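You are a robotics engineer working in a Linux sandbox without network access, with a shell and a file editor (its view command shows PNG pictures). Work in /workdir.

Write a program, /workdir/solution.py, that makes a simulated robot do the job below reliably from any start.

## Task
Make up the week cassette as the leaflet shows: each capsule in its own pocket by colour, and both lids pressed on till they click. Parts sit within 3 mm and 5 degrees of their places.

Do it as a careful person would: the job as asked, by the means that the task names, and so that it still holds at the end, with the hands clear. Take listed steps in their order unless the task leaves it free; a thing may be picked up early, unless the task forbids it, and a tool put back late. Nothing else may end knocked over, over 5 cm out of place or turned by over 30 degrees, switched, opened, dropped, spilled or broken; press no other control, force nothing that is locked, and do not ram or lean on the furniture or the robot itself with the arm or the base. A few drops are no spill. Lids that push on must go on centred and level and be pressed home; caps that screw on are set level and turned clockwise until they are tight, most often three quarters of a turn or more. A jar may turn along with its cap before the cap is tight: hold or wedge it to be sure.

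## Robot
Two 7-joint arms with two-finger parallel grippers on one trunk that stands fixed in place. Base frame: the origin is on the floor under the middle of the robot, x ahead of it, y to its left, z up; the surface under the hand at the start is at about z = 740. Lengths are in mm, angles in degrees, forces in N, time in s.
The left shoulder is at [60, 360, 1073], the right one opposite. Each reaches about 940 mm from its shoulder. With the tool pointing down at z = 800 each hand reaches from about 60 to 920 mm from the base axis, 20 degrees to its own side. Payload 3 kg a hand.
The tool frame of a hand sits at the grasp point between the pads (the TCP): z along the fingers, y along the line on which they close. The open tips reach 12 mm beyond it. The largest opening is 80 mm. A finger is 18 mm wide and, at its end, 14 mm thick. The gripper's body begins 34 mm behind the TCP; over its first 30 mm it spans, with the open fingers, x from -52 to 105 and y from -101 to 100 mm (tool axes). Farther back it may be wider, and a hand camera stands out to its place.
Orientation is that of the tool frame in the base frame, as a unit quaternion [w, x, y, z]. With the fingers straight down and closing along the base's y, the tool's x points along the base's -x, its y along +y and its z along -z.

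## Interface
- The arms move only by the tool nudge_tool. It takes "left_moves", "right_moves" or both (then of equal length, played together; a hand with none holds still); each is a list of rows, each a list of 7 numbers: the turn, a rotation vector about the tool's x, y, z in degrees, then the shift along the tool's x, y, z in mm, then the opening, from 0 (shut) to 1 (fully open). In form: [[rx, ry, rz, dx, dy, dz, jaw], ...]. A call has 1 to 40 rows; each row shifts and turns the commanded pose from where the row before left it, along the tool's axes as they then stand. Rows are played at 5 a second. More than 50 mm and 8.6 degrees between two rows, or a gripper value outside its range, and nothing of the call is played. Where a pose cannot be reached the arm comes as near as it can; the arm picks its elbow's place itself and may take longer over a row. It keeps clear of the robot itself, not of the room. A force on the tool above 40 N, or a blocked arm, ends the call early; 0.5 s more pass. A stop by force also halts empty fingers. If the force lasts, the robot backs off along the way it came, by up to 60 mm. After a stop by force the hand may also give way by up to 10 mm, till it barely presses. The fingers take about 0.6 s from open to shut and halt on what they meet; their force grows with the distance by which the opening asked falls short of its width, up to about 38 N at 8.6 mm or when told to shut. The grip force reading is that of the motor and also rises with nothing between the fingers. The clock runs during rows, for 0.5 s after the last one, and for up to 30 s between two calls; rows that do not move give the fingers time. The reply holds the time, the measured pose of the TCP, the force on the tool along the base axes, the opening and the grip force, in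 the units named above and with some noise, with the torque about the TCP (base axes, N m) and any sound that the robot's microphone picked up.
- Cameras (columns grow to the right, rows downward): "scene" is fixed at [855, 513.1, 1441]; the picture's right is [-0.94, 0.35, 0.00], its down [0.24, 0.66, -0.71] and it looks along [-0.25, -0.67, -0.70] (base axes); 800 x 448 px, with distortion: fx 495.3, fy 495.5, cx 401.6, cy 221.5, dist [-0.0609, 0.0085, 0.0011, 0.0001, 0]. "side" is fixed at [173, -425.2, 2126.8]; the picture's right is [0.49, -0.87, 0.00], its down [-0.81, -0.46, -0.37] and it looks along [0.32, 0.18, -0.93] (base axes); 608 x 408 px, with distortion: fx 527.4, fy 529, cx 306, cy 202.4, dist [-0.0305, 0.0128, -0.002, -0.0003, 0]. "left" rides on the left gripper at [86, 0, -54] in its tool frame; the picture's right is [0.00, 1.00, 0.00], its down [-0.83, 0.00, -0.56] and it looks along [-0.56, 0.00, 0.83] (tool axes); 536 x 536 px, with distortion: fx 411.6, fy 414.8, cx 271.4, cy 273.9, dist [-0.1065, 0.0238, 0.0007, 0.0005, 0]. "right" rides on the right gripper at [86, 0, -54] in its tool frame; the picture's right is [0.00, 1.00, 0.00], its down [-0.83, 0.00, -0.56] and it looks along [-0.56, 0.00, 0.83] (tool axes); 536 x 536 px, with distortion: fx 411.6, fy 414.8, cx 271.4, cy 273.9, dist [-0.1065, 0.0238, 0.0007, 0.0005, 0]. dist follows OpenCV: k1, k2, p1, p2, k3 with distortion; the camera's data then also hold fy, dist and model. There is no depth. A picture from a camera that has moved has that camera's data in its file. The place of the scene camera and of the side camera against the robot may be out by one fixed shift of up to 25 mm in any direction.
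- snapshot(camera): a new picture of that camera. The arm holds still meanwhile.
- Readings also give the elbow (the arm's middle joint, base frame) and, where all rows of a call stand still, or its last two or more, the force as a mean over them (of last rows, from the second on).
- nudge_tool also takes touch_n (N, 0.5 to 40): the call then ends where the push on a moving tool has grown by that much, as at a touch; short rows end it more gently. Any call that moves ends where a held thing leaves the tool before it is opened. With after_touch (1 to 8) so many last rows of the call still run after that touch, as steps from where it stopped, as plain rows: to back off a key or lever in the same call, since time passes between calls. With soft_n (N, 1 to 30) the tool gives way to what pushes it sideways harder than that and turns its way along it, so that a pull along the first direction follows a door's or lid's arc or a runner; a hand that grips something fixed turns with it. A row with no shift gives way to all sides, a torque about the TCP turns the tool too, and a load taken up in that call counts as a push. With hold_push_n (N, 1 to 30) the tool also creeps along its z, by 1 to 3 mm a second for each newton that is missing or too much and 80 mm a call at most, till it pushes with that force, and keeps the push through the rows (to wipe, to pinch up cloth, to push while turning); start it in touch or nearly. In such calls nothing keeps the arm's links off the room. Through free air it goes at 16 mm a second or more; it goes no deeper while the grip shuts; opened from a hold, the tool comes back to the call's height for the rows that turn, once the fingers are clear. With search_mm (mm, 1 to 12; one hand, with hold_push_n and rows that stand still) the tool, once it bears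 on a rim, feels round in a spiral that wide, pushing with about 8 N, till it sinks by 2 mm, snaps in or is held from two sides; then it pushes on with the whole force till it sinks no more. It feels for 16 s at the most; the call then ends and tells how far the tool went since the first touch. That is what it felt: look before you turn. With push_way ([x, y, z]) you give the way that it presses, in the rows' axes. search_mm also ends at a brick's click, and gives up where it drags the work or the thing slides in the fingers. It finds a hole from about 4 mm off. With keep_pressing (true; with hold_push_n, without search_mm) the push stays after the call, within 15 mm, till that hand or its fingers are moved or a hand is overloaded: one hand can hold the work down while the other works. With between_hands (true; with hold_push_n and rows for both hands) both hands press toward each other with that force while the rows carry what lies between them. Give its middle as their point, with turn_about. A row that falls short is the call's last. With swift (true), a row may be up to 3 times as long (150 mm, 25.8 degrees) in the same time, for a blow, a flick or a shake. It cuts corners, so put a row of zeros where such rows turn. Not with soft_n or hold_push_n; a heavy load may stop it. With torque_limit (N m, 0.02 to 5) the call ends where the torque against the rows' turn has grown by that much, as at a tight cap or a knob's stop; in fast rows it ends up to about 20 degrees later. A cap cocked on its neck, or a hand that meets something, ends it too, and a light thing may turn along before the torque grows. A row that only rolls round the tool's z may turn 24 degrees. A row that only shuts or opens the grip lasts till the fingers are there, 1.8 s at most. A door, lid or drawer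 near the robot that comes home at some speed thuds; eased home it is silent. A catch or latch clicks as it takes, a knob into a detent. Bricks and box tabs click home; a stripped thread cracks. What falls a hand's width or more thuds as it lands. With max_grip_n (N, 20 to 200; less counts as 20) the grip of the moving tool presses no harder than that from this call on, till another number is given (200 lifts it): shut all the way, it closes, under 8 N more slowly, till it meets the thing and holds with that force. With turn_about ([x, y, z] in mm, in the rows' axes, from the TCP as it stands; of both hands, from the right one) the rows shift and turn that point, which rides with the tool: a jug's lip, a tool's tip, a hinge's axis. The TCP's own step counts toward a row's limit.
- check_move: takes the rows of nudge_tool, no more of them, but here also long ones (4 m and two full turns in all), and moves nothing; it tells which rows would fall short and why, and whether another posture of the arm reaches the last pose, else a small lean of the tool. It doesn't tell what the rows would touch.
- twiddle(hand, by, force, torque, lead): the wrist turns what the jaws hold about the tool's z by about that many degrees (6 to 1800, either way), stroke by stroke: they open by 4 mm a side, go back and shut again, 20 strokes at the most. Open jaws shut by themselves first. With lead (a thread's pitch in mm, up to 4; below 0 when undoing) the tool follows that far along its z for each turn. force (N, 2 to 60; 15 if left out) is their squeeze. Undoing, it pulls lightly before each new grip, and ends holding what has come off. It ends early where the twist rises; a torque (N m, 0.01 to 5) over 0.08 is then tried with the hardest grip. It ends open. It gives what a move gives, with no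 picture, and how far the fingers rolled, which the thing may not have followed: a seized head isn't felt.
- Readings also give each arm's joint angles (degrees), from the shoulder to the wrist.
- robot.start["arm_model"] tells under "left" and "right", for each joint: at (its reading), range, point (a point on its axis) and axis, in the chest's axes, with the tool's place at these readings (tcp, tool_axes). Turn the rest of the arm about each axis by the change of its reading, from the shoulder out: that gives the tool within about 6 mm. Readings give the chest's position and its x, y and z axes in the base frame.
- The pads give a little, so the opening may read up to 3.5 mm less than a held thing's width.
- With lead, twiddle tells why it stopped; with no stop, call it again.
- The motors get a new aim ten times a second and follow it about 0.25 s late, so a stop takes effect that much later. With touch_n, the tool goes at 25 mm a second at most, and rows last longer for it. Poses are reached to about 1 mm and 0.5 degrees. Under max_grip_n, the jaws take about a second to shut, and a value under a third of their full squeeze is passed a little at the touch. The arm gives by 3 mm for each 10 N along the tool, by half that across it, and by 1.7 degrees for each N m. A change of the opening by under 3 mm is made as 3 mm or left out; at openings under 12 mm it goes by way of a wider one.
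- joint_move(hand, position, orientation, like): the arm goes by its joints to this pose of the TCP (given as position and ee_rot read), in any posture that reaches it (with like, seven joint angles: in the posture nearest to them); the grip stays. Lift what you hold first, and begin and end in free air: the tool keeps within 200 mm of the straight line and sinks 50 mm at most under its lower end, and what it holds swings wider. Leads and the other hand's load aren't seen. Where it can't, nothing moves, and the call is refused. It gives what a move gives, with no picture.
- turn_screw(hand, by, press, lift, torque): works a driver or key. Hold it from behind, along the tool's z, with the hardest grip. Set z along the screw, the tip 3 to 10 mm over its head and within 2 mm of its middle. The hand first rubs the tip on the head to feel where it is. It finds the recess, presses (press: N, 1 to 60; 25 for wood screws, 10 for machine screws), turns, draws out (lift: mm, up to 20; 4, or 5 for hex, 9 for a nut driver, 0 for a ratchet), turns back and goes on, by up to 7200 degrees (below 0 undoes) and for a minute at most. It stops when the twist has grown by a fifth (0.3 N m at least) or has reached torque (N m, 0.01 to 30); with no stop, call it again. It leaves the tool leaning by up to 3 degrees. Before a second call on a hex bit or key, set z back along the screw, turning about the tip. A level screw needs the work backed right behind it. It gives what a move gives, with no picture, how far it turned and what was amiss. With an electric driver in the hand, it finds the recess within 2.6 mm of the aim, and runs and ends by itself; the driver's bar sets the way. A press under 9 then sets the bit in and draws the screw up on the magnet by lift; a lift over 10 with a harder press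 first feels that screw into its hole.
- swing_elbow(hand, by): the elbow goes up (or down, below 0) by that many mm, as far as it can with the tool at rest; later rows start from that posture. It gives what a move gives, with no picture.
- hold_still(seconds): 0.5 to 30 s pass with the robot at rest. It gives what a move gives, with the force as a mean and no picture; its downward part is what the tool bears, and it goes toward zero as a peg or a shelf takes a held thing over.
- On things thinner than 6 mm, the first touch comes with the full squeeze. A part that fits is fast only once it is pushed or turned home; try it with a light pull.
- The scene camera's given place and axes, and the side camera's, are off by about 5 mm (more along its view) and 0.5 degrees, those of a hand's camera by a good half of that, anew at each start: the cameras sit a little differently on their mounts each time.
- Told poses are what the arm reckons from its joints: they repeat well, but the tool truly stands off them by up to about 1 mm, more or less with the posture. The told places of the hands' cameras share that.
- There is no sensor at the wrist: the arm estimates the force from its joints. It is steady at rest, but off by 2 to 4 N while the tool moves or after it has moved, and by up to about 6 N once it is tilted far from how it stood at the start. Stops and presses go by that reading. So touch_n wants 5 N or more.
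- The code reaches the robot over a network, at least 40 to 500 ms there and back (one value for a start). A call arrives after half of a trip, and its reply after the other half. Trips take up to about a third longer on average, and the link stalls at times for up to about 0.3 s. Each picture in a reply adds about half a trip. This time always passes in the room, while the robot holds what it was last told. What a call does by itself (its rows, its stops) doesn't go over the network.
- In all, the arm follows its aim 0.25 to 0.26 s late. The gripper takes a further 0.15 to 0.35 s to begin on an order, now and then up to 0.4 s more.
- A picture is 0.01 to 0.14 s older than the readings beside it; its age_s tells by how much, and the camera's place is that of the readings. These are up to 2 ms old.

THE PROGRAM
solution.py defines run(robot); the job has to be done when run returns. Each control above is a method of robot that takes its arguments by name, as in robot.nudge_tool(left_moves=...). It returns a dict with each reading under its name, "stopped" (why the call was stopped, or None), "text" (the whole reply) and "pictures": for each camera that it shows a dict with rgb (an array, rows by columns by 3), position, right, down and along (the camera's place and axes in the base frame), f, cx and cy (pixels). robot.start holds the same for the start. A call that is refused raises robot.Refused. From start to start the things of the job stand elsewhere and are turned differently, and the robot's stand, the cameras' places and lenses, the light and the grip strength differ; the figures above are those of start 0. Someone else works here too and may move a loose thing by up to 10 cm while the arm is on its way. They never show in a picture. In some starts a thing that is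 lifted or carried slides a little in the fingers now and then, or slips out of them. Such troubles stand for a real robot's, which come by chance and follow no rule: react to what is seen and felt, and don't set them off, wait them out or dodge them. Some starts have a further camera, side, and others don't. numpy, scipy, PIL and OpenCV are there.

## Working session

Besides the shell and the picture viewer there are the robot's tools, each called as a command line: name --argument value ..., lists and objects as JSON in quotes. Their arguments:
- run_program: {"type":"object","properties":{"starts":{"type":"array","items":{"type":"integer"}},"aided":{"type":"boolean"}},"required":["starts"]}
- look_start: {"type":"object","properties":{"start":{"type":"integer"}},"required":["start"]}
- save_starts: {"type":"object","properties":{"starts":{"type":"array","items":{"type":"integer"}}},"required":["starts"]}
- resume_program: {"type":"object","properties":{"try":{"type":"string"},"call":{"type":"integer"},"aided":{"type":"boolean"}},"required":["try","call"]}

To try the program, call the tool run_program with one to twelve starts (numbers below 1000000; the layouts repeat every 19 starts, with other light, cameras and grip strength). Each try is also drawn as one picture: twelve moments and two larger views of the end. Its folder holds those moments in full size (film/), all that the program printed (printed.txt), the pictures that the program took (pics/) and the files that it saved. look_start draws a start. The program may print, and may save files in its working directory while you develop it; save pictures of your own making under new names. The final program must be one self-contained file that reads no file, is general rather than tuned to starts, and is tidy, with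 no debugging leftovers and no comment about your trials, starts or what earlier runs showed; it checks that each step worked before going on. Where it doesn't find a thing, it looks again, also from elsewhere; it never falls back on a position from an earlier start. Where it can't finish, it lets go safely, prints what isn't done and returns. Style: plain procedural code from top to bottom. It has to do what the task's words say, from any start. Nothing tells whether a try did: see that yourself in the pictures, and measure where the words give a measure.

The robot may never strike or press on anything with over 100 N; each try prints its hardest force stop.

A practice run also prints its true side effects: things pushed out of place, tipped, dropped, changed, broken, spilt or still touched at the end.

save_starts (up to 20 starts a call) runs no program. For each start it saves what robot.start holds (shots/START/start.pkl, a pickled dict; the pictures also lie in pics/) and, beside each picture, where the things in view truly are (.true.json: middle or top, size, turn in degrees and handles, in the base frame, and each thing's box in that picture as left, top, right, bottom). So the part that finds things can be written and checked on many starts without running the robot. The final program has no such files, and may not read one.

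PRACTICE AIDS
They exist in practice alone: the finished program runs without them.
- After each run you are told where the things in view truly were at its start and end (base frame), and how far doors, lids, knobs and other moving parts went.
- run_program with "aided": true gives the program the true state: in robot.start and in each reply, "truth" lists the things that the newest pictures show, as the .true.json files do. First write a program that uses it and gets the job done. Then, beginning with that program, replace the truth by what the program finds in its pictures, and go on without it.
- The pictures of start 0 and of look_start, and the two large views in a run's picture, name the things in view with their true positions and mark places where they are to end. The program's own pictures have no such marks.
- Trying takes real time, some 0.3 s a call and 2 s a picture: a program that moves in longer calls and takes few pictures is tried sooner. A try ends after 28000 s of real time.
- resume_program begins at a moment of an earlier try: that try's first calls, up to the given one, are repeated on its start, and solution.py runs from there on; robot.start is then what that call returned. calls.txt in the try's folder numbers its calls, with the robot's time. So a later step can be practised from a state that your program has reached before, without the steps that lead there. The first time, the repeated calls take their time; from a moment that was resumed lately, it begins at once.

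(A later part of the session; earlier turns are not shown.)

```bash
cd /workdir && cat src/g_survey.py src/h_parts.py
```

```text
# ---------------------------------------------------------------- keeping track of the things

def area_around(point, half):
    return (max(point[0] - half, WORK_AREA[0] - 60), point[0] + half, point[1] - half, point[1] + half)


def overhead(work, hand, point, height, yaw=0.0):
    """A pose from which the camera looks steeply down on a point, drawn in to where the arm reaches."""
    frame = pose((point[0], point[1], TABLE + height), yaw) @ pose(lean=(0, 15))
    for _ in range(60):
        if strain(work, hand, frame) < 8:
            break
        frame = shifted(frame, -10 * outward(work, hand, frame))
    return frame


def look_around(work, hand, point, round_number):
    """Three views of the surroundings of a point; later rounds look from other sides."""
    views = []
    yaw = (0, -50, 50)[round_number % 3]
    for offset in ((-60, 90), (-60, -90), (60, 0)):
        travel(work, hand, overhead(work, hand, carry(pose(point, yaw), (*offset, 0)), 225, yaw))
        views.append(look(work, hand))
    return views


def survey(work, round_number):
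    """Views of the whole table; the first ones also tell how each camera sits on its hand."""
    views = []
    shift, yaw = ((0, 0), (35, -25), (-35, 25))[round_number % 3]
    for hand, places in (("left", ((450, 260), (680, 280), (640, 120))),
                         ("right", ((450, -560), (680, -560), (680, -290), (680, -20), (450, -20), (450, -290)))):
        pictures, mounts = [], []
        work["opening"][hand] = 80
        for x, y in places:
            travel(work, hand, overhead(work, hand, (x, y + shift), 225, yaw))
            play(work, hand, [[0] * 6])
            pictures.append(work["robot"].snapshot(camera=hand)["pictures"][hand])
            mounts.append(inverse(hand_pose(work, hand)) @ camera_pose(pictures[-1]))
        if hand not in work["mount"]:
            told = pose(np.mean([mount[:3, 3] for mount in mounts], axis=0))
            told[:3, :3] = Rotation.from_matrix([mount[:3, :3] for mount in mounts]).mean().as_matrix()
            mount, share = find_mount(pictures, told, grip_width(work, hand))
            LOG('mount', hand, (mount - told)[:3, 3], share)  #DBG
            if share < 0.7:
                continue
            work["told"][hand], work["mount"][hand] = told, mount
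            work["gain"][hand] = find_gain(pictures, mount, grip_width(work, hand))
        views += [look(work, hand, picture) for picture in pictures]
    return views


def read_leaflet(work):
    for middle in (-170, -280, -60):
        views = []
        for y in (middle + 60, middle - 60):
            travel(work, "right", pose((690, y, TABLE + 250), lean=(0, -20)))
            views.append(look(work, "right"))
        sheet = find_sheet(*views)
        found = None if sheet is None else read_drawing(views, sheet)
        if found:
            work["sheet"], work["plan"] = found
            LOG('leaflet', work["sheet"][:2, 3], work["plan"])  #DBG
            return True
    return False


def footprints(work):
    """Pose and half size of the cassette and of the loose strips and lids."""
    things = [(strip, (STRIP[0] + 8, STRIP[1])) for strip in work["strips"].values()]
    things += [(lid, LID) for lid in work["lids"]]
    return things + ([] if work["cassette"] is None else [(work["cassette"], CASSETTE)])


def without_sheet(work, view):
    """The view without the leaflet, whose pictures look like the things themselves."""
    camera = inverse(work["sheet"]) @ view["camera"]
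    rows, columns = np.indices(view["free"].shape)
    ways = rays(dict(view, camera=camera), np.dstack([columns, rows]))
    hits = camera[:3, 3] - ways * camera[2, 3] / np.minimum(ways[:, 2:], -1e-6)
    clear = (np.abs(hits[:, 0]) > SHEET[0] + 10) | (hits[:, 1] < 0)
    return dict(view, free=view["free"] * clear.reshape(rows.shape))


def note_parts(work, views):
    """Take note of the cassette, the mat and the loose strips and lids that these views show."""
    for key, found in (("cassette", find_cassette(views, WORK_AREA, work["seated"])), ("mat", find_mat(views, WORK_AREA))):
        if found is not None:
            work[key] = found
    if work["cassette"] is None:
        return
    for name in [name for name in ROWS if name not in work["seated"]]:
        for finder in (find_strip, find_tipped_strip):
            strip = finder(views, WORK_AREA, name)
            if strip is not None:
                work["strips"][name] = strip
                break
    lids = [(merit - 0.1 * sum(box_distance(doubt, LID, lid[:3, 3]) < 0 for doubt in work["doubts"]), lid)
            for merit, lid in find_lids(views, WORK_AREA)
            if all(gap(work["cassette"] @ seat_of(name), lid)[0] > 15 for name in work["closed"])]
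    LOG('lids', *['%.2f' % m + PS(l) for m, l in lids])  #DBG
    work["lids"] = [lid for _, lid in sorted(lids, key=merit_of, reverse=True)[:len(ROWS) - len(work["closed"])]]
    LOG('parts', PS(work["cassette"]), 'mat', PS(work["mat"]), *[k[0] + PS(s) for k, s in work["strips"].items()], *map(PS, work["lids"]))  #DBG


def floor_under(work, point):
    on_mat = work["mat"] is not None and box_distance(work["mat"], MAT, point) < 0
    return TABLE + MAT_FLOOR * on_mat


def is_gone(view, capsule):
    """Whether a view shows a capsule's place clearly, and no capsule there."""
    point = capsule["pose"][:3, 3]
    ring = point + rectangle(0, 0, 0, 18, 18, 4, 8.0)[:, :3]
    if unit(view["camera"][:3, 3] - point)[2] < 0.77 or not is_free(view, project(view, ring)).all():
        return False
    return fit_outline([view], capsule_outline, capsule["pose"], (3, 3, 0.1, 0.01, 0.1, 8), (5, 3, 1.5))[1] < 0.7


def note_capsules(work, views):
    """Bring the list of loose capsules up to date with what these views show."""
    seen = []
    for view in views:
        eye = view["camera"][:3, 3]
        middle = eye + view["camera"][:3, 2] * (TABLE - eye[2]) / view["camera"][2, 2]
        area = area_around(middle, 0.85 * (eye[2] - TABLE))
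        for capsule in find_capsules(view, area, TABLE + 7):
            place = capsule["pose"][:3, 3]
            if all(box_distance(frame, half, place) > 2 for frame, half in footprints(work)):
                place += (place - eye) * (floor_under(work, place) + CAPSULE_RADIUS - place[2]) / (place[2] - eye[2])
                seen.append((np.linalg.norm(place - eye), capsule))
    older = [old for old in work["capsules"] if not any(is_gone(view, old) for view in views)]
    work["capsules"] = apart([capsule for _, capsule in sorted(seen, key=lambda pair: pair[0])] + older)


def track_cassette(work, views):
    """Refit the cassette where it was last seen.  False if these views don't show it there."""
    def outline(eye):
        return cassette_outline(eye, work["seated"])

    def merit(fit):
        return fit[1] + relief(views, [fit[0] @ seat_of(name) for name in work["seated"]])

    starts = [work["cassette"] @ pose(shift) for shift in grid((0, -4, 4), (0, -4, 4), 0)]
    fits = [fit_outline(views, outline, start, (3, 3, 0.7, 0.2, 0.2, 2), (4, 2, 1.2, 1)) for start in starts]
    frame, share, shown = max(fits, key=merit)
    LOG('cassette', PS(frame), round(share, 2), round(shown, 2), 'pol', round(merit((frame, 0)), 2), 'first', round(merit(fits[0]), 2), TRUE(work, 'cassette', frame))  #DBG
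    if share < 0.65 or shown < 0.1 or work["seated"] and merit((frame, share)) < 1.25:
        return False
    work["cassette"] = level(frame)
    return True


def find_cassette_again(work, hand, held=None):
    """Look for the cassette around its last place; held: the corners of what the hand holds, in its frame."""
    for round_number in range(3):
        views = look_around(work, hand, work["cassette"][:3, 3], round_number)
        if held is not None:
            views = [hiding(view, carry(view["hand"], held)) for view in views]
        frame = find_cassette(views, area_around(work["cassette"][:3, 3], 280), work["seated"])
        LOG('cassette again', PS(frame))  #DBG
        if frame is not None:
            work["cassette"] = level(frame)
            return True
    return False


def take_stock(work, round_number):
    """Survey the table.  Tells whether all that is still needed was seen."""
    views = survey(work, round_number)
    if len(work["mount"]) < len(SIDES):
        return False
    if work["plan"] is None and not read_leaflet(work):
        return False
    views = [without_sheet(work, view) for view in views]
    note_parts(work, views)
    note_capsules(work, views)
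    LOG('capsules', *[c["colour"][0:3] + str(c["pose"][:2, 3].round().astype(int)) for c in work["capsules"]])  #DBG
    wanted = [colour for name in ROWS for index, colour in enumerate(work["plan"][name])
              if (name, index) not in work["filled"]]
    loose = [capsule["colour"] for capsule in work["capsules"]]
    return (work["cassette"] is not None and work["mat"] is not None
            and len(work["strips"]) + len(work["seated"]) == len(work["lids"]) + len(work["closed"]) == len(ROWS)
            and all(loose.count(colour) >= wanted.count(colour) for colour in wanted))


# ---------------------------------------------------------------- strips and lids

def view_part(work, hand, part, fit, yaw):
    """Two close views of a loose strip or lid along the given yaw.  Returns its pose, or None, and the first view."""
    stands = [pose(part[:3, 3], yaw) @ pose((-45, aside, 100)) for aside in (40, -40)]
    travel(work, hand, min(stands, key=lambda stand: strain(work, hand, stand) + gap(stand, hand_pose(work, hand))[0] / 100))
    views = [look(work, hand)]
    merit, part = max((fit(views, raised(level(part), height)) for height in (0, -9, 9)), key=merit_of)
    LOG('part', PS(part), round(merit, 2), TRUE(work, 'strip', part))  #DBG
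    if merit > 0.55:
        travel(work, hand, pose(part[:3, 3], yaw) @ pose((-12, 0, 45)))
        views.append(look(work, hand))
        merit, part = max((fit(views, level(part) @ pose((along, 0, 0))) for along in (0, 5, -5)), key=merit_of)
        LOG('part', PS(part), round(merit, 2), TRUE(work, 'strip', part))  #DBG
    return part if merit > 0.7 else None, views[0]


def easiest(work, hand, frame, grip=pose(15 * UP)):
    """Of a thing's pose and the same turned by half a turn, the one at which that grip suits the arm better."""
    return min((frame, frame @ pose(yaw=180)), key=lambda option: strain(work, hand, option @ grip))


def holds(work, hand, width):
    return work["opening"][hand] == 0 and abs(grip_width(work, hand) - width) < 3


def grasp_part(work, hand, part, grip, width, opening):
    """Close the fingers at the grip pose on a strip or lid of that width.  Returns its pose in the hand, or None."""
    grasp = part @ grip
    above = grasp @ pose(22 * UP)
    set_fingers(work, hand, opening)
    if not move(work, hand, above) or not settle(work, hand, above, 0.6):
        return None
    lower(work, hand, (inverse(grasp) @ hand_pose(work, hand))[2, 3], 5, way=-grasp[:3, 2])
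    error = inverse(grasp) @ hand_pose(work, hand)
    LOG('grasp', PS(error))  #DBG
    if error[2, 3] < 4:
        set_fingers(work, hand, 0)
    if not holds(work, hand, width):
        LOG('width', grip_width(work, hand))  #DBG
        set_fingers(work, hand, opening)
        return None
    return inverse(grip @ pose(error[:3, 3] * (1, 0, 1), 0, (0, lean_of(error)[1])))


def fit_held(view, outline, held):
    """The pose in the hand of the strip or lid that it holds: as before, unless it has clearly slid."""
    views = stark([from_hand(view)])
    _, before, _ = fit_outline(views, outline, held, (0.05,) * 6, (1, 0.8))
    starts = [pose((x, 0, z), 0, (0, tip)) @ held for tip in (0, 4, -4, 8, -8, 14, -14) for x, z in ((0, 0), (0, -4), (4, -2), (-4, -2))]
    frame, share, _ = best_fit(views, outline, starts, (2, 0.5, 2, 1, 3, 1), (4, 2, 1, 0.8), 0 if before > 0.75 else 1)
    LOG('held', PS(held), round(before, 2), PS(frame), round(share, 2))  #DBG
    return frame if share > max(0.6, before + np.clip(0.6 * (1 - before), 0.07, 0.15)) else held


def put_down(work, hand, place, held, opening):
    """Set the strip or lid down at that pose, if the hand still holds it.  Tells whether it got there."""
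    grasp = place @ inverse(held)
    if grip_width(work, hand) > 3:
        rise(work, hand, TABLE + 70)
        move(work, hand, raised(grasp, max(TABLE + 70 - grasp[2, 3], 10)))
    arrived = grip_width(work, hand) > 3
    if arrived:
        lower(work, hand, hand_pose(work, hand)[2, 3] - grasp[2, 3] + 5, 15)
    set_fingers(work, hand, opening)
    rise(work, hand, TABLE + 70)
    return arrived


def way_in(work, hand, goal):
    """A way to a pose over a bay by an end of the cassette, since a part that slips over its side turns over."""
    here = hand_pose(work, hand)
    (x, y, z), (_, side, _) = carry(inverse(work["cassette"]), [goal[:3, 3], here[:3, 3]])
    if gap(here, goal)[0] < 70:
        return []
    options = []
    for end in (x + 125, x - 125):
        corners = carry(work["cassette"], [(end, np.clip(side, -95, 95), z), (end, y, z)])
        way = [shifted(goal, corner - goal[:3, 3]) for corner in corners]
        crowding = max(0, 120 - carry(inverse(work["sheet"]), corners)[:, 2].min())
        options.append((gap(here, way[0])[0] + 30 * crowding + sum(min(40 * strain(work, hand, frame), 500) for frame in way), way))
    return min(options, key=lambda option: option[0])[1]


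def carry_over(work, hand, target, held, height, width, outline, body):
    """Carry a held strip or lid low over the table till it hangs at that height over its place.

    target is that place in the frame of the cassette, and body the corners of what the held thing hides.
    Returns its pose in the hand and the last view, or None if the thing or the cassette got lost.
    """
    for attempt in range(3):
        views = []
        goal = raised(work["cassette"] @ target, height) @ inverse(held)
        rise(work, hand, goal[2, 3])
        here = hand_pose(work, hand)
        way = [pose(here[:3, 3], yaw_of(here), lean_of(goal))] + way_in(work, hand, goal)
        for back in (55, 10):
            if not move(work, hand, *way, goal @ pose((-back, 0, 0))) or not holds(work, hand, width):
                return None
            view, way = look(work, hand), []
            held = fit_held(view, outline, held)
            views.append(hiding(view, carry(view["hand"] @ held, body)))
        if track_cassette(work, views):
            return held, views[-1]
        if not find_cassette_again(work, hand, carry(held, body)):
            break
    return None


def strip_sits(work, hand, name):
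    """Look whether a strip lies down in its bay."""
    seat = work["cassette"] @ seat_of(name)
    travel(work, hand, easiest(work, hand, seat @ pose((0, 0, 76), 90)))
    views = [look(work, hand)]
    work["seated"].add(name)
    if track_cassette(work, views):
        seat = work["cassette"] @ seat_of(name)
        strip, share, _ = fit_outline(views, strip_outline, seat, (3, 3, 4, 0.05, 3, 2), (4, 2, 1.2, 1))
        distance, angle = gap(seat, strip)
        LOG('sits', PS(inverse(seat) @ strip), round(share, 2))  #DBG
        if share > 0.6 and distance < 2.5 and angle < 1.5 and strip_colour(views, strip) == name:
            return True
    work["seated"].remove(name)
    return False


def lower_strip(work, hand, name, held):
    """Carry the held strip to its bay and lower it in.  Tells whether it went down to the bay's floor."""
    body = grid((-90, 82), (-20.5, 20.5), (0.5, -STRIP_HEIGHT))
    for attempt in range(3):
        arrival = carry_over(work, hand, seat_of(name), held, 23, 2 * STRIP[1], strip_outline, body)
        if arrival is None:
            break
        held, _ = arrival
        seat = work["cassette"] @ seat_of(name) @ inverse(held)
        if (move(work, hand, raised(seat, 23), raised(seat, 12)) and settle(work, hand, raised(seat, 12), 0.45)
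                and holds(work, hand, 2 * STRIP[1])):
            for x, y in ((1.8, 0), (-3.6, 0), (1.8, 1.3), (0, -2.6), (0, 1.3)):
                if touch_down(work, hand, seat) < 2.5:
                    return True
                creep(work, hand, seat[:3, :3] @ (x, y, 0), 2.0)
    return False


def plan_strip_grip(work, hand, name, strip):
    """Where on a strip the hand has room for its fingers and gets to the bay with ease, in the strip's frame."""
    options = []
    for yaw in (0, 180):
        for x in (0, 15, -15, 30, -30, 45, -45):
            grip = pose((x, 0, 4.5), yaw)
            soles = carry(strip @ grip, finger_soles(2 * STRIP[1] + 4, 43))
            lift = np.clip(np.max(ground_height(work, soles, None, 0.7) + 1 - soles[:, 2]), 0, 5)
            cost = strain(work, hand, strip @ grip) + strain(work, hand, work["cassette"] @ seat_of(name) @ grip)
            options.append((min(cost, 100) + abs(x) / 10 + 4 * lift, raised(grip, lift)))
    return min(options, key=lambda option: option[0])[1]


def tip_upright(work, hand, name, place):
    """Look which way the pockets of a strip face that lies on its side, and push it over onto its base."""
    strip = find_tipped_strip(look_around(work, hand, place, 0), area_around(place, 150), name)
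    if strip is None:
        return
    x, y, _ = -strip[:3, 2]
    side = pose(strip[:3, 3] + STRIP[1] * UP, np.degrees(np.arctan2(y, x)))
    set_fingers(work, hand, 0)
    travel(work, hand, side @ pose((-16, 0, 40)))
    if not lower(work, hand, 47 - FINGER_TIP, 5):
        creep(work, hand, 34 * side[:3, 0], 2.0, touch_n=12)
    rise(work, hand, TABLE + 90)


def move_strip(work, hand, name, strip):
    """Take a strip from about this pose to its bay.  Tells whether it lies there."""
    if strip[2, 2] < 0.6:
        tip_upright(work, hand, name, strip[:3, 3])
        return False
    work["opening"][hand] = 60
    strip = easiest(work, hand, strip)
    strip, view = view_part(work, hand, strip, fit_strip, yaw_of(strip))
    tab = None if strip is None or strip_colour([view], strip) != name else has_tab(view, strip)
    if tab is None:
        return False
    strip = strip if tab else strip @ pose(yaw=180)
    grip = plan_strip_grip(work, hand, name, strip)
    if abs(wrap(yaw_of(strip @ grip) - yaw_of(view["hand"]))) > 90:
        strip, _ = view_part(work, hand, strip, fit_strip, yaw_of(strip @ grip))
    held = None if strip is None else grasp_part(work, hand, strip, grip, 2 * STRIP[1], 43)
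    if held is None:
        return False
    if not lower_strip(work, hand, name, held):
        put_down(work, hand, strip, held, 43)
        return False
    set_fingers(work, hand, 43)
    return strip_sits(work, hand, name)


def seat_strip(work, name):
    """Go on till a strip lies in its bay; after each mishap the whole table is looked over anew."""
    for attempt in range(8):
        strip = work["strips"].pop(name, None)
        if strip is not None:
            hand = min(SIDES, key=lambda hand: min(100, strain(work, hand, easiest(work, hand, strip))) + SIDES[hand] * 5)
            if move_strip(work, hand, name, strip):
                return True
        LOG('MISHAP')  #DBG
        take_stock(work, attempt)
    return False


def has_clicked(work):
    return "snap" in work["heard"] or "click" in work["heard"]


def try_lid(work, hand, seat):
    """Lift the held lid clear and set it down lightly toward the seat pose.  Returns how far above that it rests."""
    if hand_pose(work, hand)[2, 3] < seat[2, 3] + 10:
        creep(work, hand, 7.5 * UP)
    above = raised(seat, max(8, hand_pose(work, hand)[2, 3] - seat[2, 3]))
    if move(work, hand, above) and settle(work, hand, above, 0.45) and holds(work, hand, 2 * HANDLE[1]):
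        return touch_down(work, hand, seat)
    return np.inf


def ease_on(work, hand, seat, surely_down):
    """Set the held lid lightly on its strip.  Tells whether it is down at both ends.

    An end that rests on the rim lifts the lid by only two millimetres, and pressing it then would jolt the capsules
    askew.  So unless it comes lower than the height surely_down, it is tried at several places to compare.
    """
    for y in (0, 1.5, -1.5):
        heights = {}
        for x in (0.3, 2.0, -1.4):
            heights[x] = try_lid(work, hand, seat @ pose((x, y, 0)))
            if has_clicked(work) or heights[x] < surely_down:
                return True
        lowest = min(heights.values())
        if lowest < 4:
            middle = np.mean([x for x in heights if heights[x] < lowest + 0.8])
            if try_lid(work, hand, seat @ pose((middle, y, 0))) < lowest + 0.8 or has_clicked(work):
                return True
    return False


def press_home(work, hand):
    """Press the lid little by little till it clicks, and ease off again."""
    top, depth = hand_pose(work, hand)[2, 3], 0
    while not has_clicked(work) and depth < 30:
        if creep(work, hand, -1.9 * UP):
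            return
        depth += 1.9
    LOG('pressed', round(depth, 1), round(top - hand_pose(work, hand)[2, 3], 1), work["reading"][hand + "_force"], JOLT(work))  #DBG
    creep(work, hand, (depth - top + hand_pose(work, hand)[2, 3]) * UP)
    LOG('eased', round(top - hand_pose(work, hand)[2, 3], 1), work["reading"][hand + "_force"], JOLT(work))  #DBG


def press_lid(work, hand, name, grasped):
    """Carry the lid, grasped at that pose in the hand, to its strip and press it on.  Tells whether it clicked."""
    handle = grid((-18, 18), (-7, 7), (0, HANDLE_HEIGHT))
    target = inverse(work["cassette"]) @ easiest(work, hand, work["cassette"] @ raised(seat_of(name), LID_SEAT))
    held = fit_held(look(work, hand), lid_outline, grasped) if rise(work, hand, TABLE + 65) else grasped
    arrival = carry_over(work, hand, target, held, 24, 2 * HANDLE[1], lid_outline, handle)
    if arrival is None:
        return False
    held, view = arrival
    strip, share, _ = fit_outline([view], strip_outline, work["cassette"] @ seat_of(name),
                                  (0.7, 0.7, 0.3, 0.1, 0.1, 0.5), (1.2, 1, 0.8))
    LOG('strip under lid', PS(inverse(work["cassette"] @ seat_of(name)) @ strip), round(share, 2), JOLT(work))  #DBG
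    seat = level(strip) @ inverse(seat_of(name)) @ target @ inverse(held)
    work["heard"] = ""
    slide = max(0, grasped[2, 3] - held[2, 3])
    if move(work, hand, raised(seat, 24), raised(seat, 12)) and ease_on(work, hand, seat, 1.4 - slide):
        press_home(work, hand)
    if not has_clicked(work):
        creep(work, hand, 8 * UP)
    return has_clicked(work)


def is_off_cassette(work, lid):
    return box_distance(work["cassette"], CASSETTE, carry(lid, grid(np.linspace(-LID[0], LID[0], 5), 0, 0))).min() > LID[1]


def plan_lid_grip(work, hand, lid):
    """The cost of taking a lid, its pose that suits, the grip in its frame and the width between the fingers.

    The handle is taken by its sides, so far back that the camera sees the lid's end; by its ends if there is no room.
    """
    back = np.clip(work["mount"][hand][0, 3] + LID[0] + 4, 0, 6)
    options = []
    for cost, grip, width in ((0, pose((-back, 0, 0)), 2 * HANDLE[1]), (50, pose(yaw=90), 2 * HANDLE[0])):
        grip = raised(grip, FINGER_TIP + 2.5)
        frame = easiest(work, hand, lid, grip)
        cost += min(100, strain(work, hand, level(frame) @ grip)) + SIDES[hand] * 5 - lid[2, 3] / 2 + lid[0, 3] / 100
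        options.append((cost, frame, grip, width))
    return min(options, key=lambda option: option[0])


def move_lid(work, name):
    """Take the handiest loose lid to a strip, or to a place where it can be taken better.  False after a mishap."""
    hand, index = min(((hand, index) for hand in SIDES for index in range(len(work["lids"]))),
                      key=lambda option: plan_lid_grip(work, option[0], work["lids"][option[1]])[0])
    _, guess, grip, width = plan_lid_grip(work, hand, work["lids"].pop(index))
    work["opening"][hand] = 44
    lid, _ = view_part(work, hand, guess, fit_lid, yaw_of(guess @ grip))
    held = None if lid is None else grasp_part(work, hand, lid, grip, width, width + 12)
    if held is None:
        work["doubts"].append(guess)
        return False
    if width == 2 * HANDLE[1] and is_off_cassette(work, lid) and press_lid(work, hand, name, held):
        work["closed"].add(name)
        set_fingers(work, hand, width + 12)
        LOG('opened', JOLT(work))  #DBG
        return rise(work, hand, TABLE + 90)
    place = easiest(work, hand, raised(free_place(work, hand, (96, 44)), LID_HEIGHT), inverse(held))
    LOG('SET ASIDE', PS(place))  #DBG
    if not put_down(work, hand, place, held, width + 12):
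        return False
    work["lids"].append(place)
    return True


def close_strip(work, name):
    """Go on till a lid has clicked on a strip; after each mishap the table and the open pockets are looked over anew."""
    open_rows = [row for row in ROWS if row not in work["closed"]]
    for attempt in range(10):
        if attempt and sum(is_off_cassette(work, lid) for lid in work["lids"]) == len(open_rows):
            for row in open_rows:
                for index in range(len(POCKETS)):
                    straighten(work, row, index)
        if not (work["lids"] and move_lid(work, name)):
            LOG('MISHAP')  #DBG
            take_stock(work, attempt)
        if name in work["closed"]:
            return True
    return False
```

```bash
cd /workdir && cat src/a_head.py src/b_geom.py src/c_view.py src/d_models.py
```

```text
"""Make up the week cassette as the leaflet shows: strips, morning capsules, evening capsules, lids.

Lengths are in mm, angles in degrees, and a pose is a 4 x 4 matrix.  The frame of the cassette, the mat, a strip
or a lid lies in the middle of its top, with z up and x along it, away from the tab.  The frame of a capsule lies
in its middle, with x along it.  The frame of a hand lies at the grasp point, with z up the fingers, y along the
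line on which they close and the camera on the side of -x.
"""
import cv2
import numpy as np
from scipy.spatial.transform import Rotation

TABLE = 740.0
WORK_AREA = (300, 950, -760, 480)
UP = np.array([0.0, 0.0, 1.0])

CASSETTE, STRIP, POCKET, LID, HANDLE = (96, 62), (80, 19), (8.4, 15.9), (83, 21.7), (16, 6)  # half sizes
MAT, SHEET = (140, 135), (210, 148.5)
CASSETTE_HEIGHT, STRIP_HEIGHT, LID_HEIGHT, HANDLE_HEIGHT = 14.0, 18.0, 7.5, 11.9
RIM_HEIGHT, RIM_WIDTH, MAT_FLOOR = 8.0, 4.0, 4.0
CAPSULE_RADIUS, CAPSULE_CORE = 4.7, 7.9
STRIP_SEAT, LID_SEAT, CAPSULE_SEAT = 10.0, 2.0, -6.0  # height of each over the top of what takes it
FLOORS = (4, 0, 8, 14, 24)  # heights on which a loose strip or lid may rest: tray, table, rim, cassette, strips
ROWS = {"morning": 30.0, "evening": -30.0}
POCKETS = 22.0 * np.arange(-3, 4)
DRAWING_SCALE, DRAWING_PLACE = 0.718, 126.0  # the picture from above, right of the sheet's middle

HUES = {"red": 6, "evening": 132, "green": 242, "morning": 280}  # as angles in the plane of log(R / G) and log(B / G)
CONTRAST_AXES = np.array([(0.25, 1, -0.5), (0.25, 0, 1), (0.25, -1, -0.5)])  # shade counts less than hue

TOOL_AXES = np.diag([-1.0, 1.0, -1.0, 1.0])
SIDES = {"left": 1, "right": -1}
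FINGER_TIP, FINGER_WIDTH, FINGER_THICKNESS = 12.4, 18.0, 14.0
HAND_CORNERS = np.array([(-105, 0, 34), (-105, 35, 34), (-32, 101, 34), (32, 101, 34), (52, 30, 34), (52, 0, 34),
                         (9, 30, -12), (-9, 30, -12)])
HAND_HULL = np.vstack([np.linspace(HAND_CORNERS[:-1], HAND_CORNERS[1:], 6).reshape(-1, 3) * (1, side, 1) for side in (1, -1)])
GRIP_FORCE = 20
RESTING_JOINTS = (10, -5, 0, 130, 0, 55, 0)  # of the left arm
TURN_COSTS = (0, 0.7, 2.5, 16, 18, 16, 12)  # of taking a capsule with the hand turned from it by 0, 15, ... 90 degrees


# ---------------------------------------------------------------- poses

def pose(position=(0, 0, 0), yaw=0.0, lean=(0, 0)):
    """A pose turned by yaw about the vertical and then tipped by a level rotation vector."""
    matrix = np.eye(4)
    turn = Rotation.from_rotvec([lean[0], lean[1], 0], degrees=True) * Rotation.from_euler("z", yaw, degrees=True)
    matrix[:3, :3] = turn.as_matrix()
    matrix[:3, 3] = position
    return matrix


def lean_of(frame):
    axis = np.cross(UP, frame[:3, 2])
    size = np.linalg.norm(axis)
    return axis[:2] / max(size, 1e-9) * np.degrees(np.arctan2(size, frame[2, 2]))


def yaw_of(frame):
    upright = pose(lean=-lean_of(frame)) @ frame
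    return np.degrees(np.arctan2(upright[1, 0], upright[0, 0]))


def level(frame):
    return pose(frame[:3, 3], yaw_of(frame))


def wrap(angle, period=360.0):
    return (angle + period / 2) % period - period / 2


def shifted(frame, shift):
    """The frame moved along the base axes."""
    return pose(shift) @ frame


def carry(frame, points):
    return np.asarray(points, float) @ frame[:3, :3].T + frame[:3, 3]


def inverse(frame):
    return np.linalg.inv(frame)


def unit(vectors):
    return vectors / np.maximum(np.linalg.norm(vectors, axis=-1, keepdims=True), 1e-9)


def gap(first, second):
    """Distance and angle between two poses."""
    step = inverse(first) @ second
    return np.linalg.norm(step[:3, 3]), np.degrees(Rotation.from_matrix(step[:3, :3]).magnitude())


def grid(xs, ys, zs):
    return np.stack(np.meshgrid(xs, ys, zs, indexing="ij"), -1).reshape(-1, 3).astype(float)


def box_distance(frame, half, points):
    """How far points lie outside a thing's footprint, seen from above; below zero inside it."""
    excess = np.abs(carry(inverse(level(frame)), points)[..., :2]) - half
    return np.linalg.norm(np.maximum(excess, 0), axis=-1) + np.minimum(excess.max(axis=-1), 0)


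# ---------------------------------------------------------------- pictures

def camera_pose(picture):
    frame = pose(picture["position"])
    axes = np.column_stack([picture["right"], picture["down"], picture["along"]])
    frame[:3, :3] = Rotation.from_matrix(axes).as_matrix()
    return frame


def make_view(picture, hand, mount, gain=1.0):
    """A hand camera's picture with its pose and a mask of the parts that may be used."""
    rgb = cv2.GaussianBlur(np.asarray(picture["rgb"] * gain, np.float32), (0, 0), 0.6) + 4
    lens = [[picture["f"], 0, picture["cx"]], [0, picture.get("fy", picture["f"]), picture["cy"]], [0, 0, 1]]
    return {"rgb": rgb, "hand": hand, "camera": hand @ mount, "lens": np.array(lens, float),
            "dist": np.array(picture.get("dist", np.zeros(5)), float),
            "free": np.pad(np.ones((rgb.shape[0] - 6, rgb.shape[1] - 6), np.uint8), 3)}


def project(view, points):
    local = carry(inverse(view["camera"]), points)
    depth = np.maximum(local[..., 2], 1.0)
    x, y = np.clip(local[..., 0] / depth, -3, 3), np.clip(local[..., 1] / depth, -3, 3)
    k1, k2, p1, p2, k3 = view["dist"]
    r2 = x * x + y * y
    scale = 1 + r2 * (k1 + r2 * (k2 + r2 * k3))
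    bent = np.stack([x * scale + 2 * p1 * x * y + p2 * (r2 + 2 * x * x),
                     y * scale + p1 * (r2 + 2 * y * y) + 2 * p2 * x * y], -1)
    return bent * np.diag(view["lens"])[:2] + view["lens"][:2, 2]


def rays(view, pixels):
    flat = cv2.undistortPoints(np.asarray(pixels, float).reshape(-1, 1, 2), view["lens"], view["dist"]).reshape(-1, 2)
    return unit(np.column_stack([flat, np.ones(len(flat))]) @ view["camera"][:3, :3].T)


def hiding(view, *bodies):
    """The view without the parts that these convex bodies cover."""
    free = view["free"].copy()
    for corners in bodies:
        cv2.fillConvexPoly(free, cv2.convexHull(np.round(project(view, corners)).astype(np.int32)), 0)
    return dict(view, free=free)


def hiding_fingers(view, opening):
    y = opening / 2 - 0.7
    pad = np.vstack([grid((-10, 10), (y, y + 16), (7.5, -9.5)), grid((-4, 4), (y, y + 16), -13)])
    shank = np.vstack([grid((-11, 11), (y + 7, y + 16), 5), grid((-14, 14), (y + 20, y + 45), 32)])
    return hiding(view, *[carry(view["hand"], part * (1, side, 1)) for part in (pad, shank) for side in (1, -1)])


def from_hand(view):
    """The view in the frame of the hand that took it."""
    return dict(view, hand=np.eye(4), camera=inverse(view["hand"]) @ view["camera"])


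def sample(image, pixels, mode=cv2.INTER_LINEAR):
    """Values of an image at a table (rows x columns x 2) of pixel places."""
    return cv2.remap(image, pixels.astype(np.float32), None, mode)


def is_free(view, pixels):
    return sample(view["free"], pixels[None], cv2.INTER_NEAREST)[0] > 0


# ---------------------------------------------------------------- fitting outlines to edges

def line(start, end, step=4.0):
    """Rows of point and direction along a straight edge."""
    start, end = np.array(start, float), np.array(end, float)
    count = max(1, round(np.linalg.norm(end - start) / step))
    points = start + (np.arange(count)[:, None] + 0.5) / count * (end - start)
    return np.hstack([points, np.tile(unit(end - start), (count, 1))])


def rectangle(x, y, z, half_x, half_y, corner, step=4.0):
    a, b = half_x - corner, half_y - corner
    return np.vstack([line((x - a, y + side * half_y, z), (x + a, y + side * half_y, z), step) for side in (1, -1)]
                     + [line((x + side * half_x, y - b, z), (x + side * half_x, y + b, z), step) for side in (1, -1)])


def find_edges(view, points, tangents, reach):
    """For each outline point: the pixels to the best edge within reach (mm), and how a shift in space alters that."""
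    pixels = project(view, points)
    slopes = np.stack([project(view, points + 0.1 * axis) - pixels for axis in np.eye(3)], -1) / 0.1
    along = unit(np.einsum("nij,nj->ni", slopes, tangents))
    across = np.column_stack([along[:, 1], -along[:, 0]])
    slope = np.einsum("ni,nij->nj", across, slopes)
    seen = is_free(view, pixels + 2 * across) & is_free(view, pixels - 2 * across)
    span = np.clip(reach * np.linalg.norm(slope, axis=1, keepdims=True), 1.5, 30)
    widest = span[seen].max(initial=1.5)
    steps = np.arange(-widest - 1.5, widest + 1.6, 0.5)
    path = pixels[:, None] + steps[None, :, None] * across[:, None]
    profile = sum(sample(view["rgb"], path + k * along[:, None], cv2.INTER_CUBIC) for k in (-2, -1, 0, 1, 2)) / 5
    strength = np.linalg.norm(profile[:, 4:] - profile[:, :-4], axis=2) / (np.abs(profile).mean(axis=(1, 2))[:, None] + 8)
    before, middle, after = strength[:, :-2], strength[:, 1:-1], strength[:, 2:]
    offsets = steps[3:-3] + 0.25 * (before - after) / np.minimum(before - 2 * middle + after, -1e-9)
    peaks = (middle >= before) & (middle >= after) & (middle > 0.08) & (np.abs(offsets) <= span)
    peaks &= sample(view["free"], path[:, 3:-3], cv2.INTER_NEAREST) > 0
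    best = np.argmax(peaks * np.sqrt(middle) * np.exp(-np.minimum((offsets / span) ** 2, 9)), axis=1)
    return offsets[np.arange(len(points)), best], slope, seen, seen & peaks.any(axis=1)


def fit_outline(views, outline, start, spread, reaches):
    """Move a pose till its outline lies on the edges in the views.

    outline(eye) gives the edges that are seen from a camera at that place in the thing's frame; spread tells
    how far the pose may stand from the start along and about its own axes.  Returns the pose, the share of
    the visible outline that lies on an edge, and the share of the outline that is visible.
    """
    frame, moved = start, np.zeros(6)
    stiffness = np.diag(1 / np.square(spread))
    share = shown = 0.0
    for reach in reaches:
        rows, misses, visible, total = [], [], 0, 0
        for view in views:
            edges = outline(carry(inverse(frame), view["camera"][:3, 3]))
            offset, slope, seen, found = find_edges(view, carry(frame, edges[:, :3]), edges[:, 3:] @ frame[:3, :3].T, reach)
            scale = np.linalg.norm(slope[found], axis=1)
            slope = slope[found] @ frame[:3, :3] / scale[:, None]
            rows.append(np.hstack([slope, np.radians(np.cross(edges[found, :3], slope))]))
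            misses.append(offset[found] / scale)
            visible, total = visible + seen.sum(), total + len(edges)
        rows, misses = np.vstack(rows), np.concatenate(misses)
        if len(misses) < 8:
            return frame, 0.0, visible / total
        step = np.zeros(6)
        for width in np.geomspace(max(reach, 0.3), max(reach / 6, 0.3), 6):
            weights = 4 / (1 + np.square((misses - rows @ step) / width)) ** 2
            step = np.linalg.solve(rows.T * weights @ rows + stiffness, rows.T * weights @ misses - stiffness @ moved)
        change = pose(step[:3])
        change[:3, :3] = Rotation.from_rotvec(step[3:], degrees=True).as_matrix()
        frame, moved = frame @ change, moved + step
        share, shown = np.sum(np.abs(misses - rows @ step) < 0.7) / visible, visible / total
    return frame, share, shown


def best_fit(views, outline, starts, spread, reaches, enough):
    """The first fit from several starts that has so large a share, or else the best."""
    fits = []
    for start in starts:
        fits.append(fit_outline(views, outline, start, spread, reaches))
        if fits[-1][1] >= enough:
            break
    return max(fits, key=lambda fit: fit[1])


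# ---------------------------------------------------------------- outlines of the things

def pad_outline(opening):
    edges = []
    for side in (1, -1):
        flip = np.array([1, side, 1])
        y = opening / 2
        edges += [line(flip * (9, y + 1, 6.1), flip * (9, y + 7, 6.1), 1.0),
                  line(flip * (-9, y + 9.3, 5), flip * (-9, y + 9.3, -7), 1.0),
                  line(flip * (-9, y + 1.5, -8.55), flip * (-9, y + 8, -8.55), 1.0)]
    return np.vstack(edges)


def beside(eye, edges):
    """How far the eye stands outside each side of a rectangle."""
    outward = np.sign(edges[:, :3]) * (1 - np.abs(edges[:, 3:])) * (1, 1, 0)
    return np.sum(outward * (eye - edges[:, :3]), axis=1)


def box_outline(eye, z, half_x, half_y, corner, depth, step=4.0):
    """The outer silhouette of a box; where one of its sides is seen broadly, that side's upper edge as well."""
    edges = rectangle(0, 0, z, half_x, half_y, corner, step)
    broad = depth * beside(eye, edges) / (eye[2] - z)
    silhouette = edges - np.outer(broad > 0, (0, 0, depth, 0, 0, 0))
    return np.vstack([silhouette[broad < 2.5], edges[broad >= 2.5]])


def seat_of(name):
    """A strip's pose in the frame of the cassette."""
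    return pose((0, ROWS[name], STRIP_SEAT))


def cassette_outline(eye, seated=()):
    edges, strips = [box_outline(eye, 0, *CASSETTE, 8, CASSETTE_HEIGHT)], []
    for name, y in ROWS.items():
        if name in seated:
            seat = seat_of(name)[:3, 3]
            strips.append(strip_outline(eye - seat) + (*seat, 0, 0, 0))
        else:
            edges += [line((-78, y + side * 19.5, 0), (78, y + side * 19.5, 0)) for side in (1, -1)]
            edges += [line((-80.3, y + side * 9, 0), (-80.3, y + side * 18, 0)) for side in (1, -1)]
            edges += [line((80.3, y - 18, 0), (80.3, y + 18, 0))]
    edges = np.vstack(edges)
    for name in seated:
        sight = edges[:, :3] + (eye - edges[:, :3]) * (STRIP_SEAT - edges[:, 2:3]) / (eye[2] - edges[:, 2:3])
        edges = edges[box_distance(seat_of(name), STRIP, sight) > 2]
    return np.vstack([edges] + strips)


def strip_outline(eye):
    return np.vstack([box_outline(eye, 0, *STRIP, 4, STRIP_SEAT)] + [rectangle(x, 0, 0, *POCKET, 4) for x in POCKETS])


def silhouette(eye, half, corner, depth, step):
    """The outer edges of a box: its upper ones on the far sides, its lower ones on the near sides."""
    edges = rectangle(0, 0, 0, *half, corner, step)
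    edges[beside(eye, edges) > 0, 2] = -depth
    return edges


def lid_outline(eye):
    skirt = silhouette(eye, LID, 5, LID_HEIGHT, 3.0)
    behind = skirt[:, :3] + (eye - skirt[:, :3]) * (HANDLE_HEIGHT / 2 / eye[2])
    clear = (np.abs(behind[:, 0]) > 26) | (np.abs(behind[:, 1]) > 14)
    return np.vstack([skirt[clear]] + [rectangle(0, 0, z, *HANDLE, 1.5, 2.0) for z in (0, HANDLE_HEIGHT)])


def mat_outline(eye):
    return silhouette(eye, MAT, 16, RIM_HEIGHT, 5.0)


def capsule_outline(eye):
    ahead = unit(eye)
    side = unit(np.cross(ahead, (1, 0, 0)))
    endwise = np.cross(side, ahead)
    end = np.array([CAPSULE_CORE, 0, 0])
    edges = [line(sign * CAPSULE_RADIUS * side - end, sign * CAPSULE_RADIUS * side + end, 1.6) for sign in (1, -1)]
    angles = np.radians(np.linspace(-80, 80, 10))[:, None]
    for sign in (1, -1):
        points = sign * (end + CAPSULE_RADIUS * (np.cos(angles) * endwise + np.sin(angles) * side))
        edges.append(np.hstack([points, np.cos(angles) * side - np.sin(angles) * endwise]))
    return np.vstack(edges)


def drawing_outline(eye):
    """The filled strips as the leaflet draws them from above."""
    edges = [rectangle(0, y, 0, *STRIP, 4) for y in ROWS.values()]
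    return np.vstack(edges + [rectangle(x, y, 0, CAPSULE_RADIUS, 12.5, 3) for x in POCKETS for y in ROWS.values()])


def find_mount(pictures, told, opening):
    """The true place of a hand camera on its gripper, from where its pictures show the dark finger pads."""
    views = [make_view(picture, np.eye(4), told) for picture in pictures]
    edges = pad_outline(opening)
    light = np.mean([np.log(view["rgb"].mean(axis=2) + 8) for view in views], axis=0)
    pixels = project(views[0], edges[:, :3])
    along = unit(project(views[0], edges[:, :3] + 0.1 * edges[:, 3:]) - pixels)
    outward = np.column_stack([along[:, 1], -along[:, 0]])
    middles = project(views[0], np.sign(edges[:, 1:2]) * (0, opening / 2 + 4, 0))
    outward *= np.sign(np.sum(outward * (pixels - middles), axis=1, keepdims=True))
    shifts = grid(np.arange(-10, 10.1, 0.5), np.arange(-10, 10.1, 0.5), np.arange(-17, 17.1, 1.0)) @ told[:3, :3].T
    contrast = []
    for part in np.array_split(shifts, 16):
        places = project(views[0], edges[None, ::2, :3] + part[:, None])
        step = sample(light, places + 2.5 * outward[::2]) - sample(light, places - 2.5 * outward[::2])
        contrast.append(np.clip(step, -0.5, 0.5).mean(axis=1))
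    shift = shifts[np.argmax(np.concatenate(contrast))]
    lens = pose(told[:3, 3])
    edges[:, :3] -= told[:3, 3]
    found, share, _ = fit_outline(views, lambda eye: edges, shifted(lens, shift), [3] * 3 + [0.1] * 3, (1.0, 0.6, 0.5))
    return lens @ inverse(found) @ told, share
```

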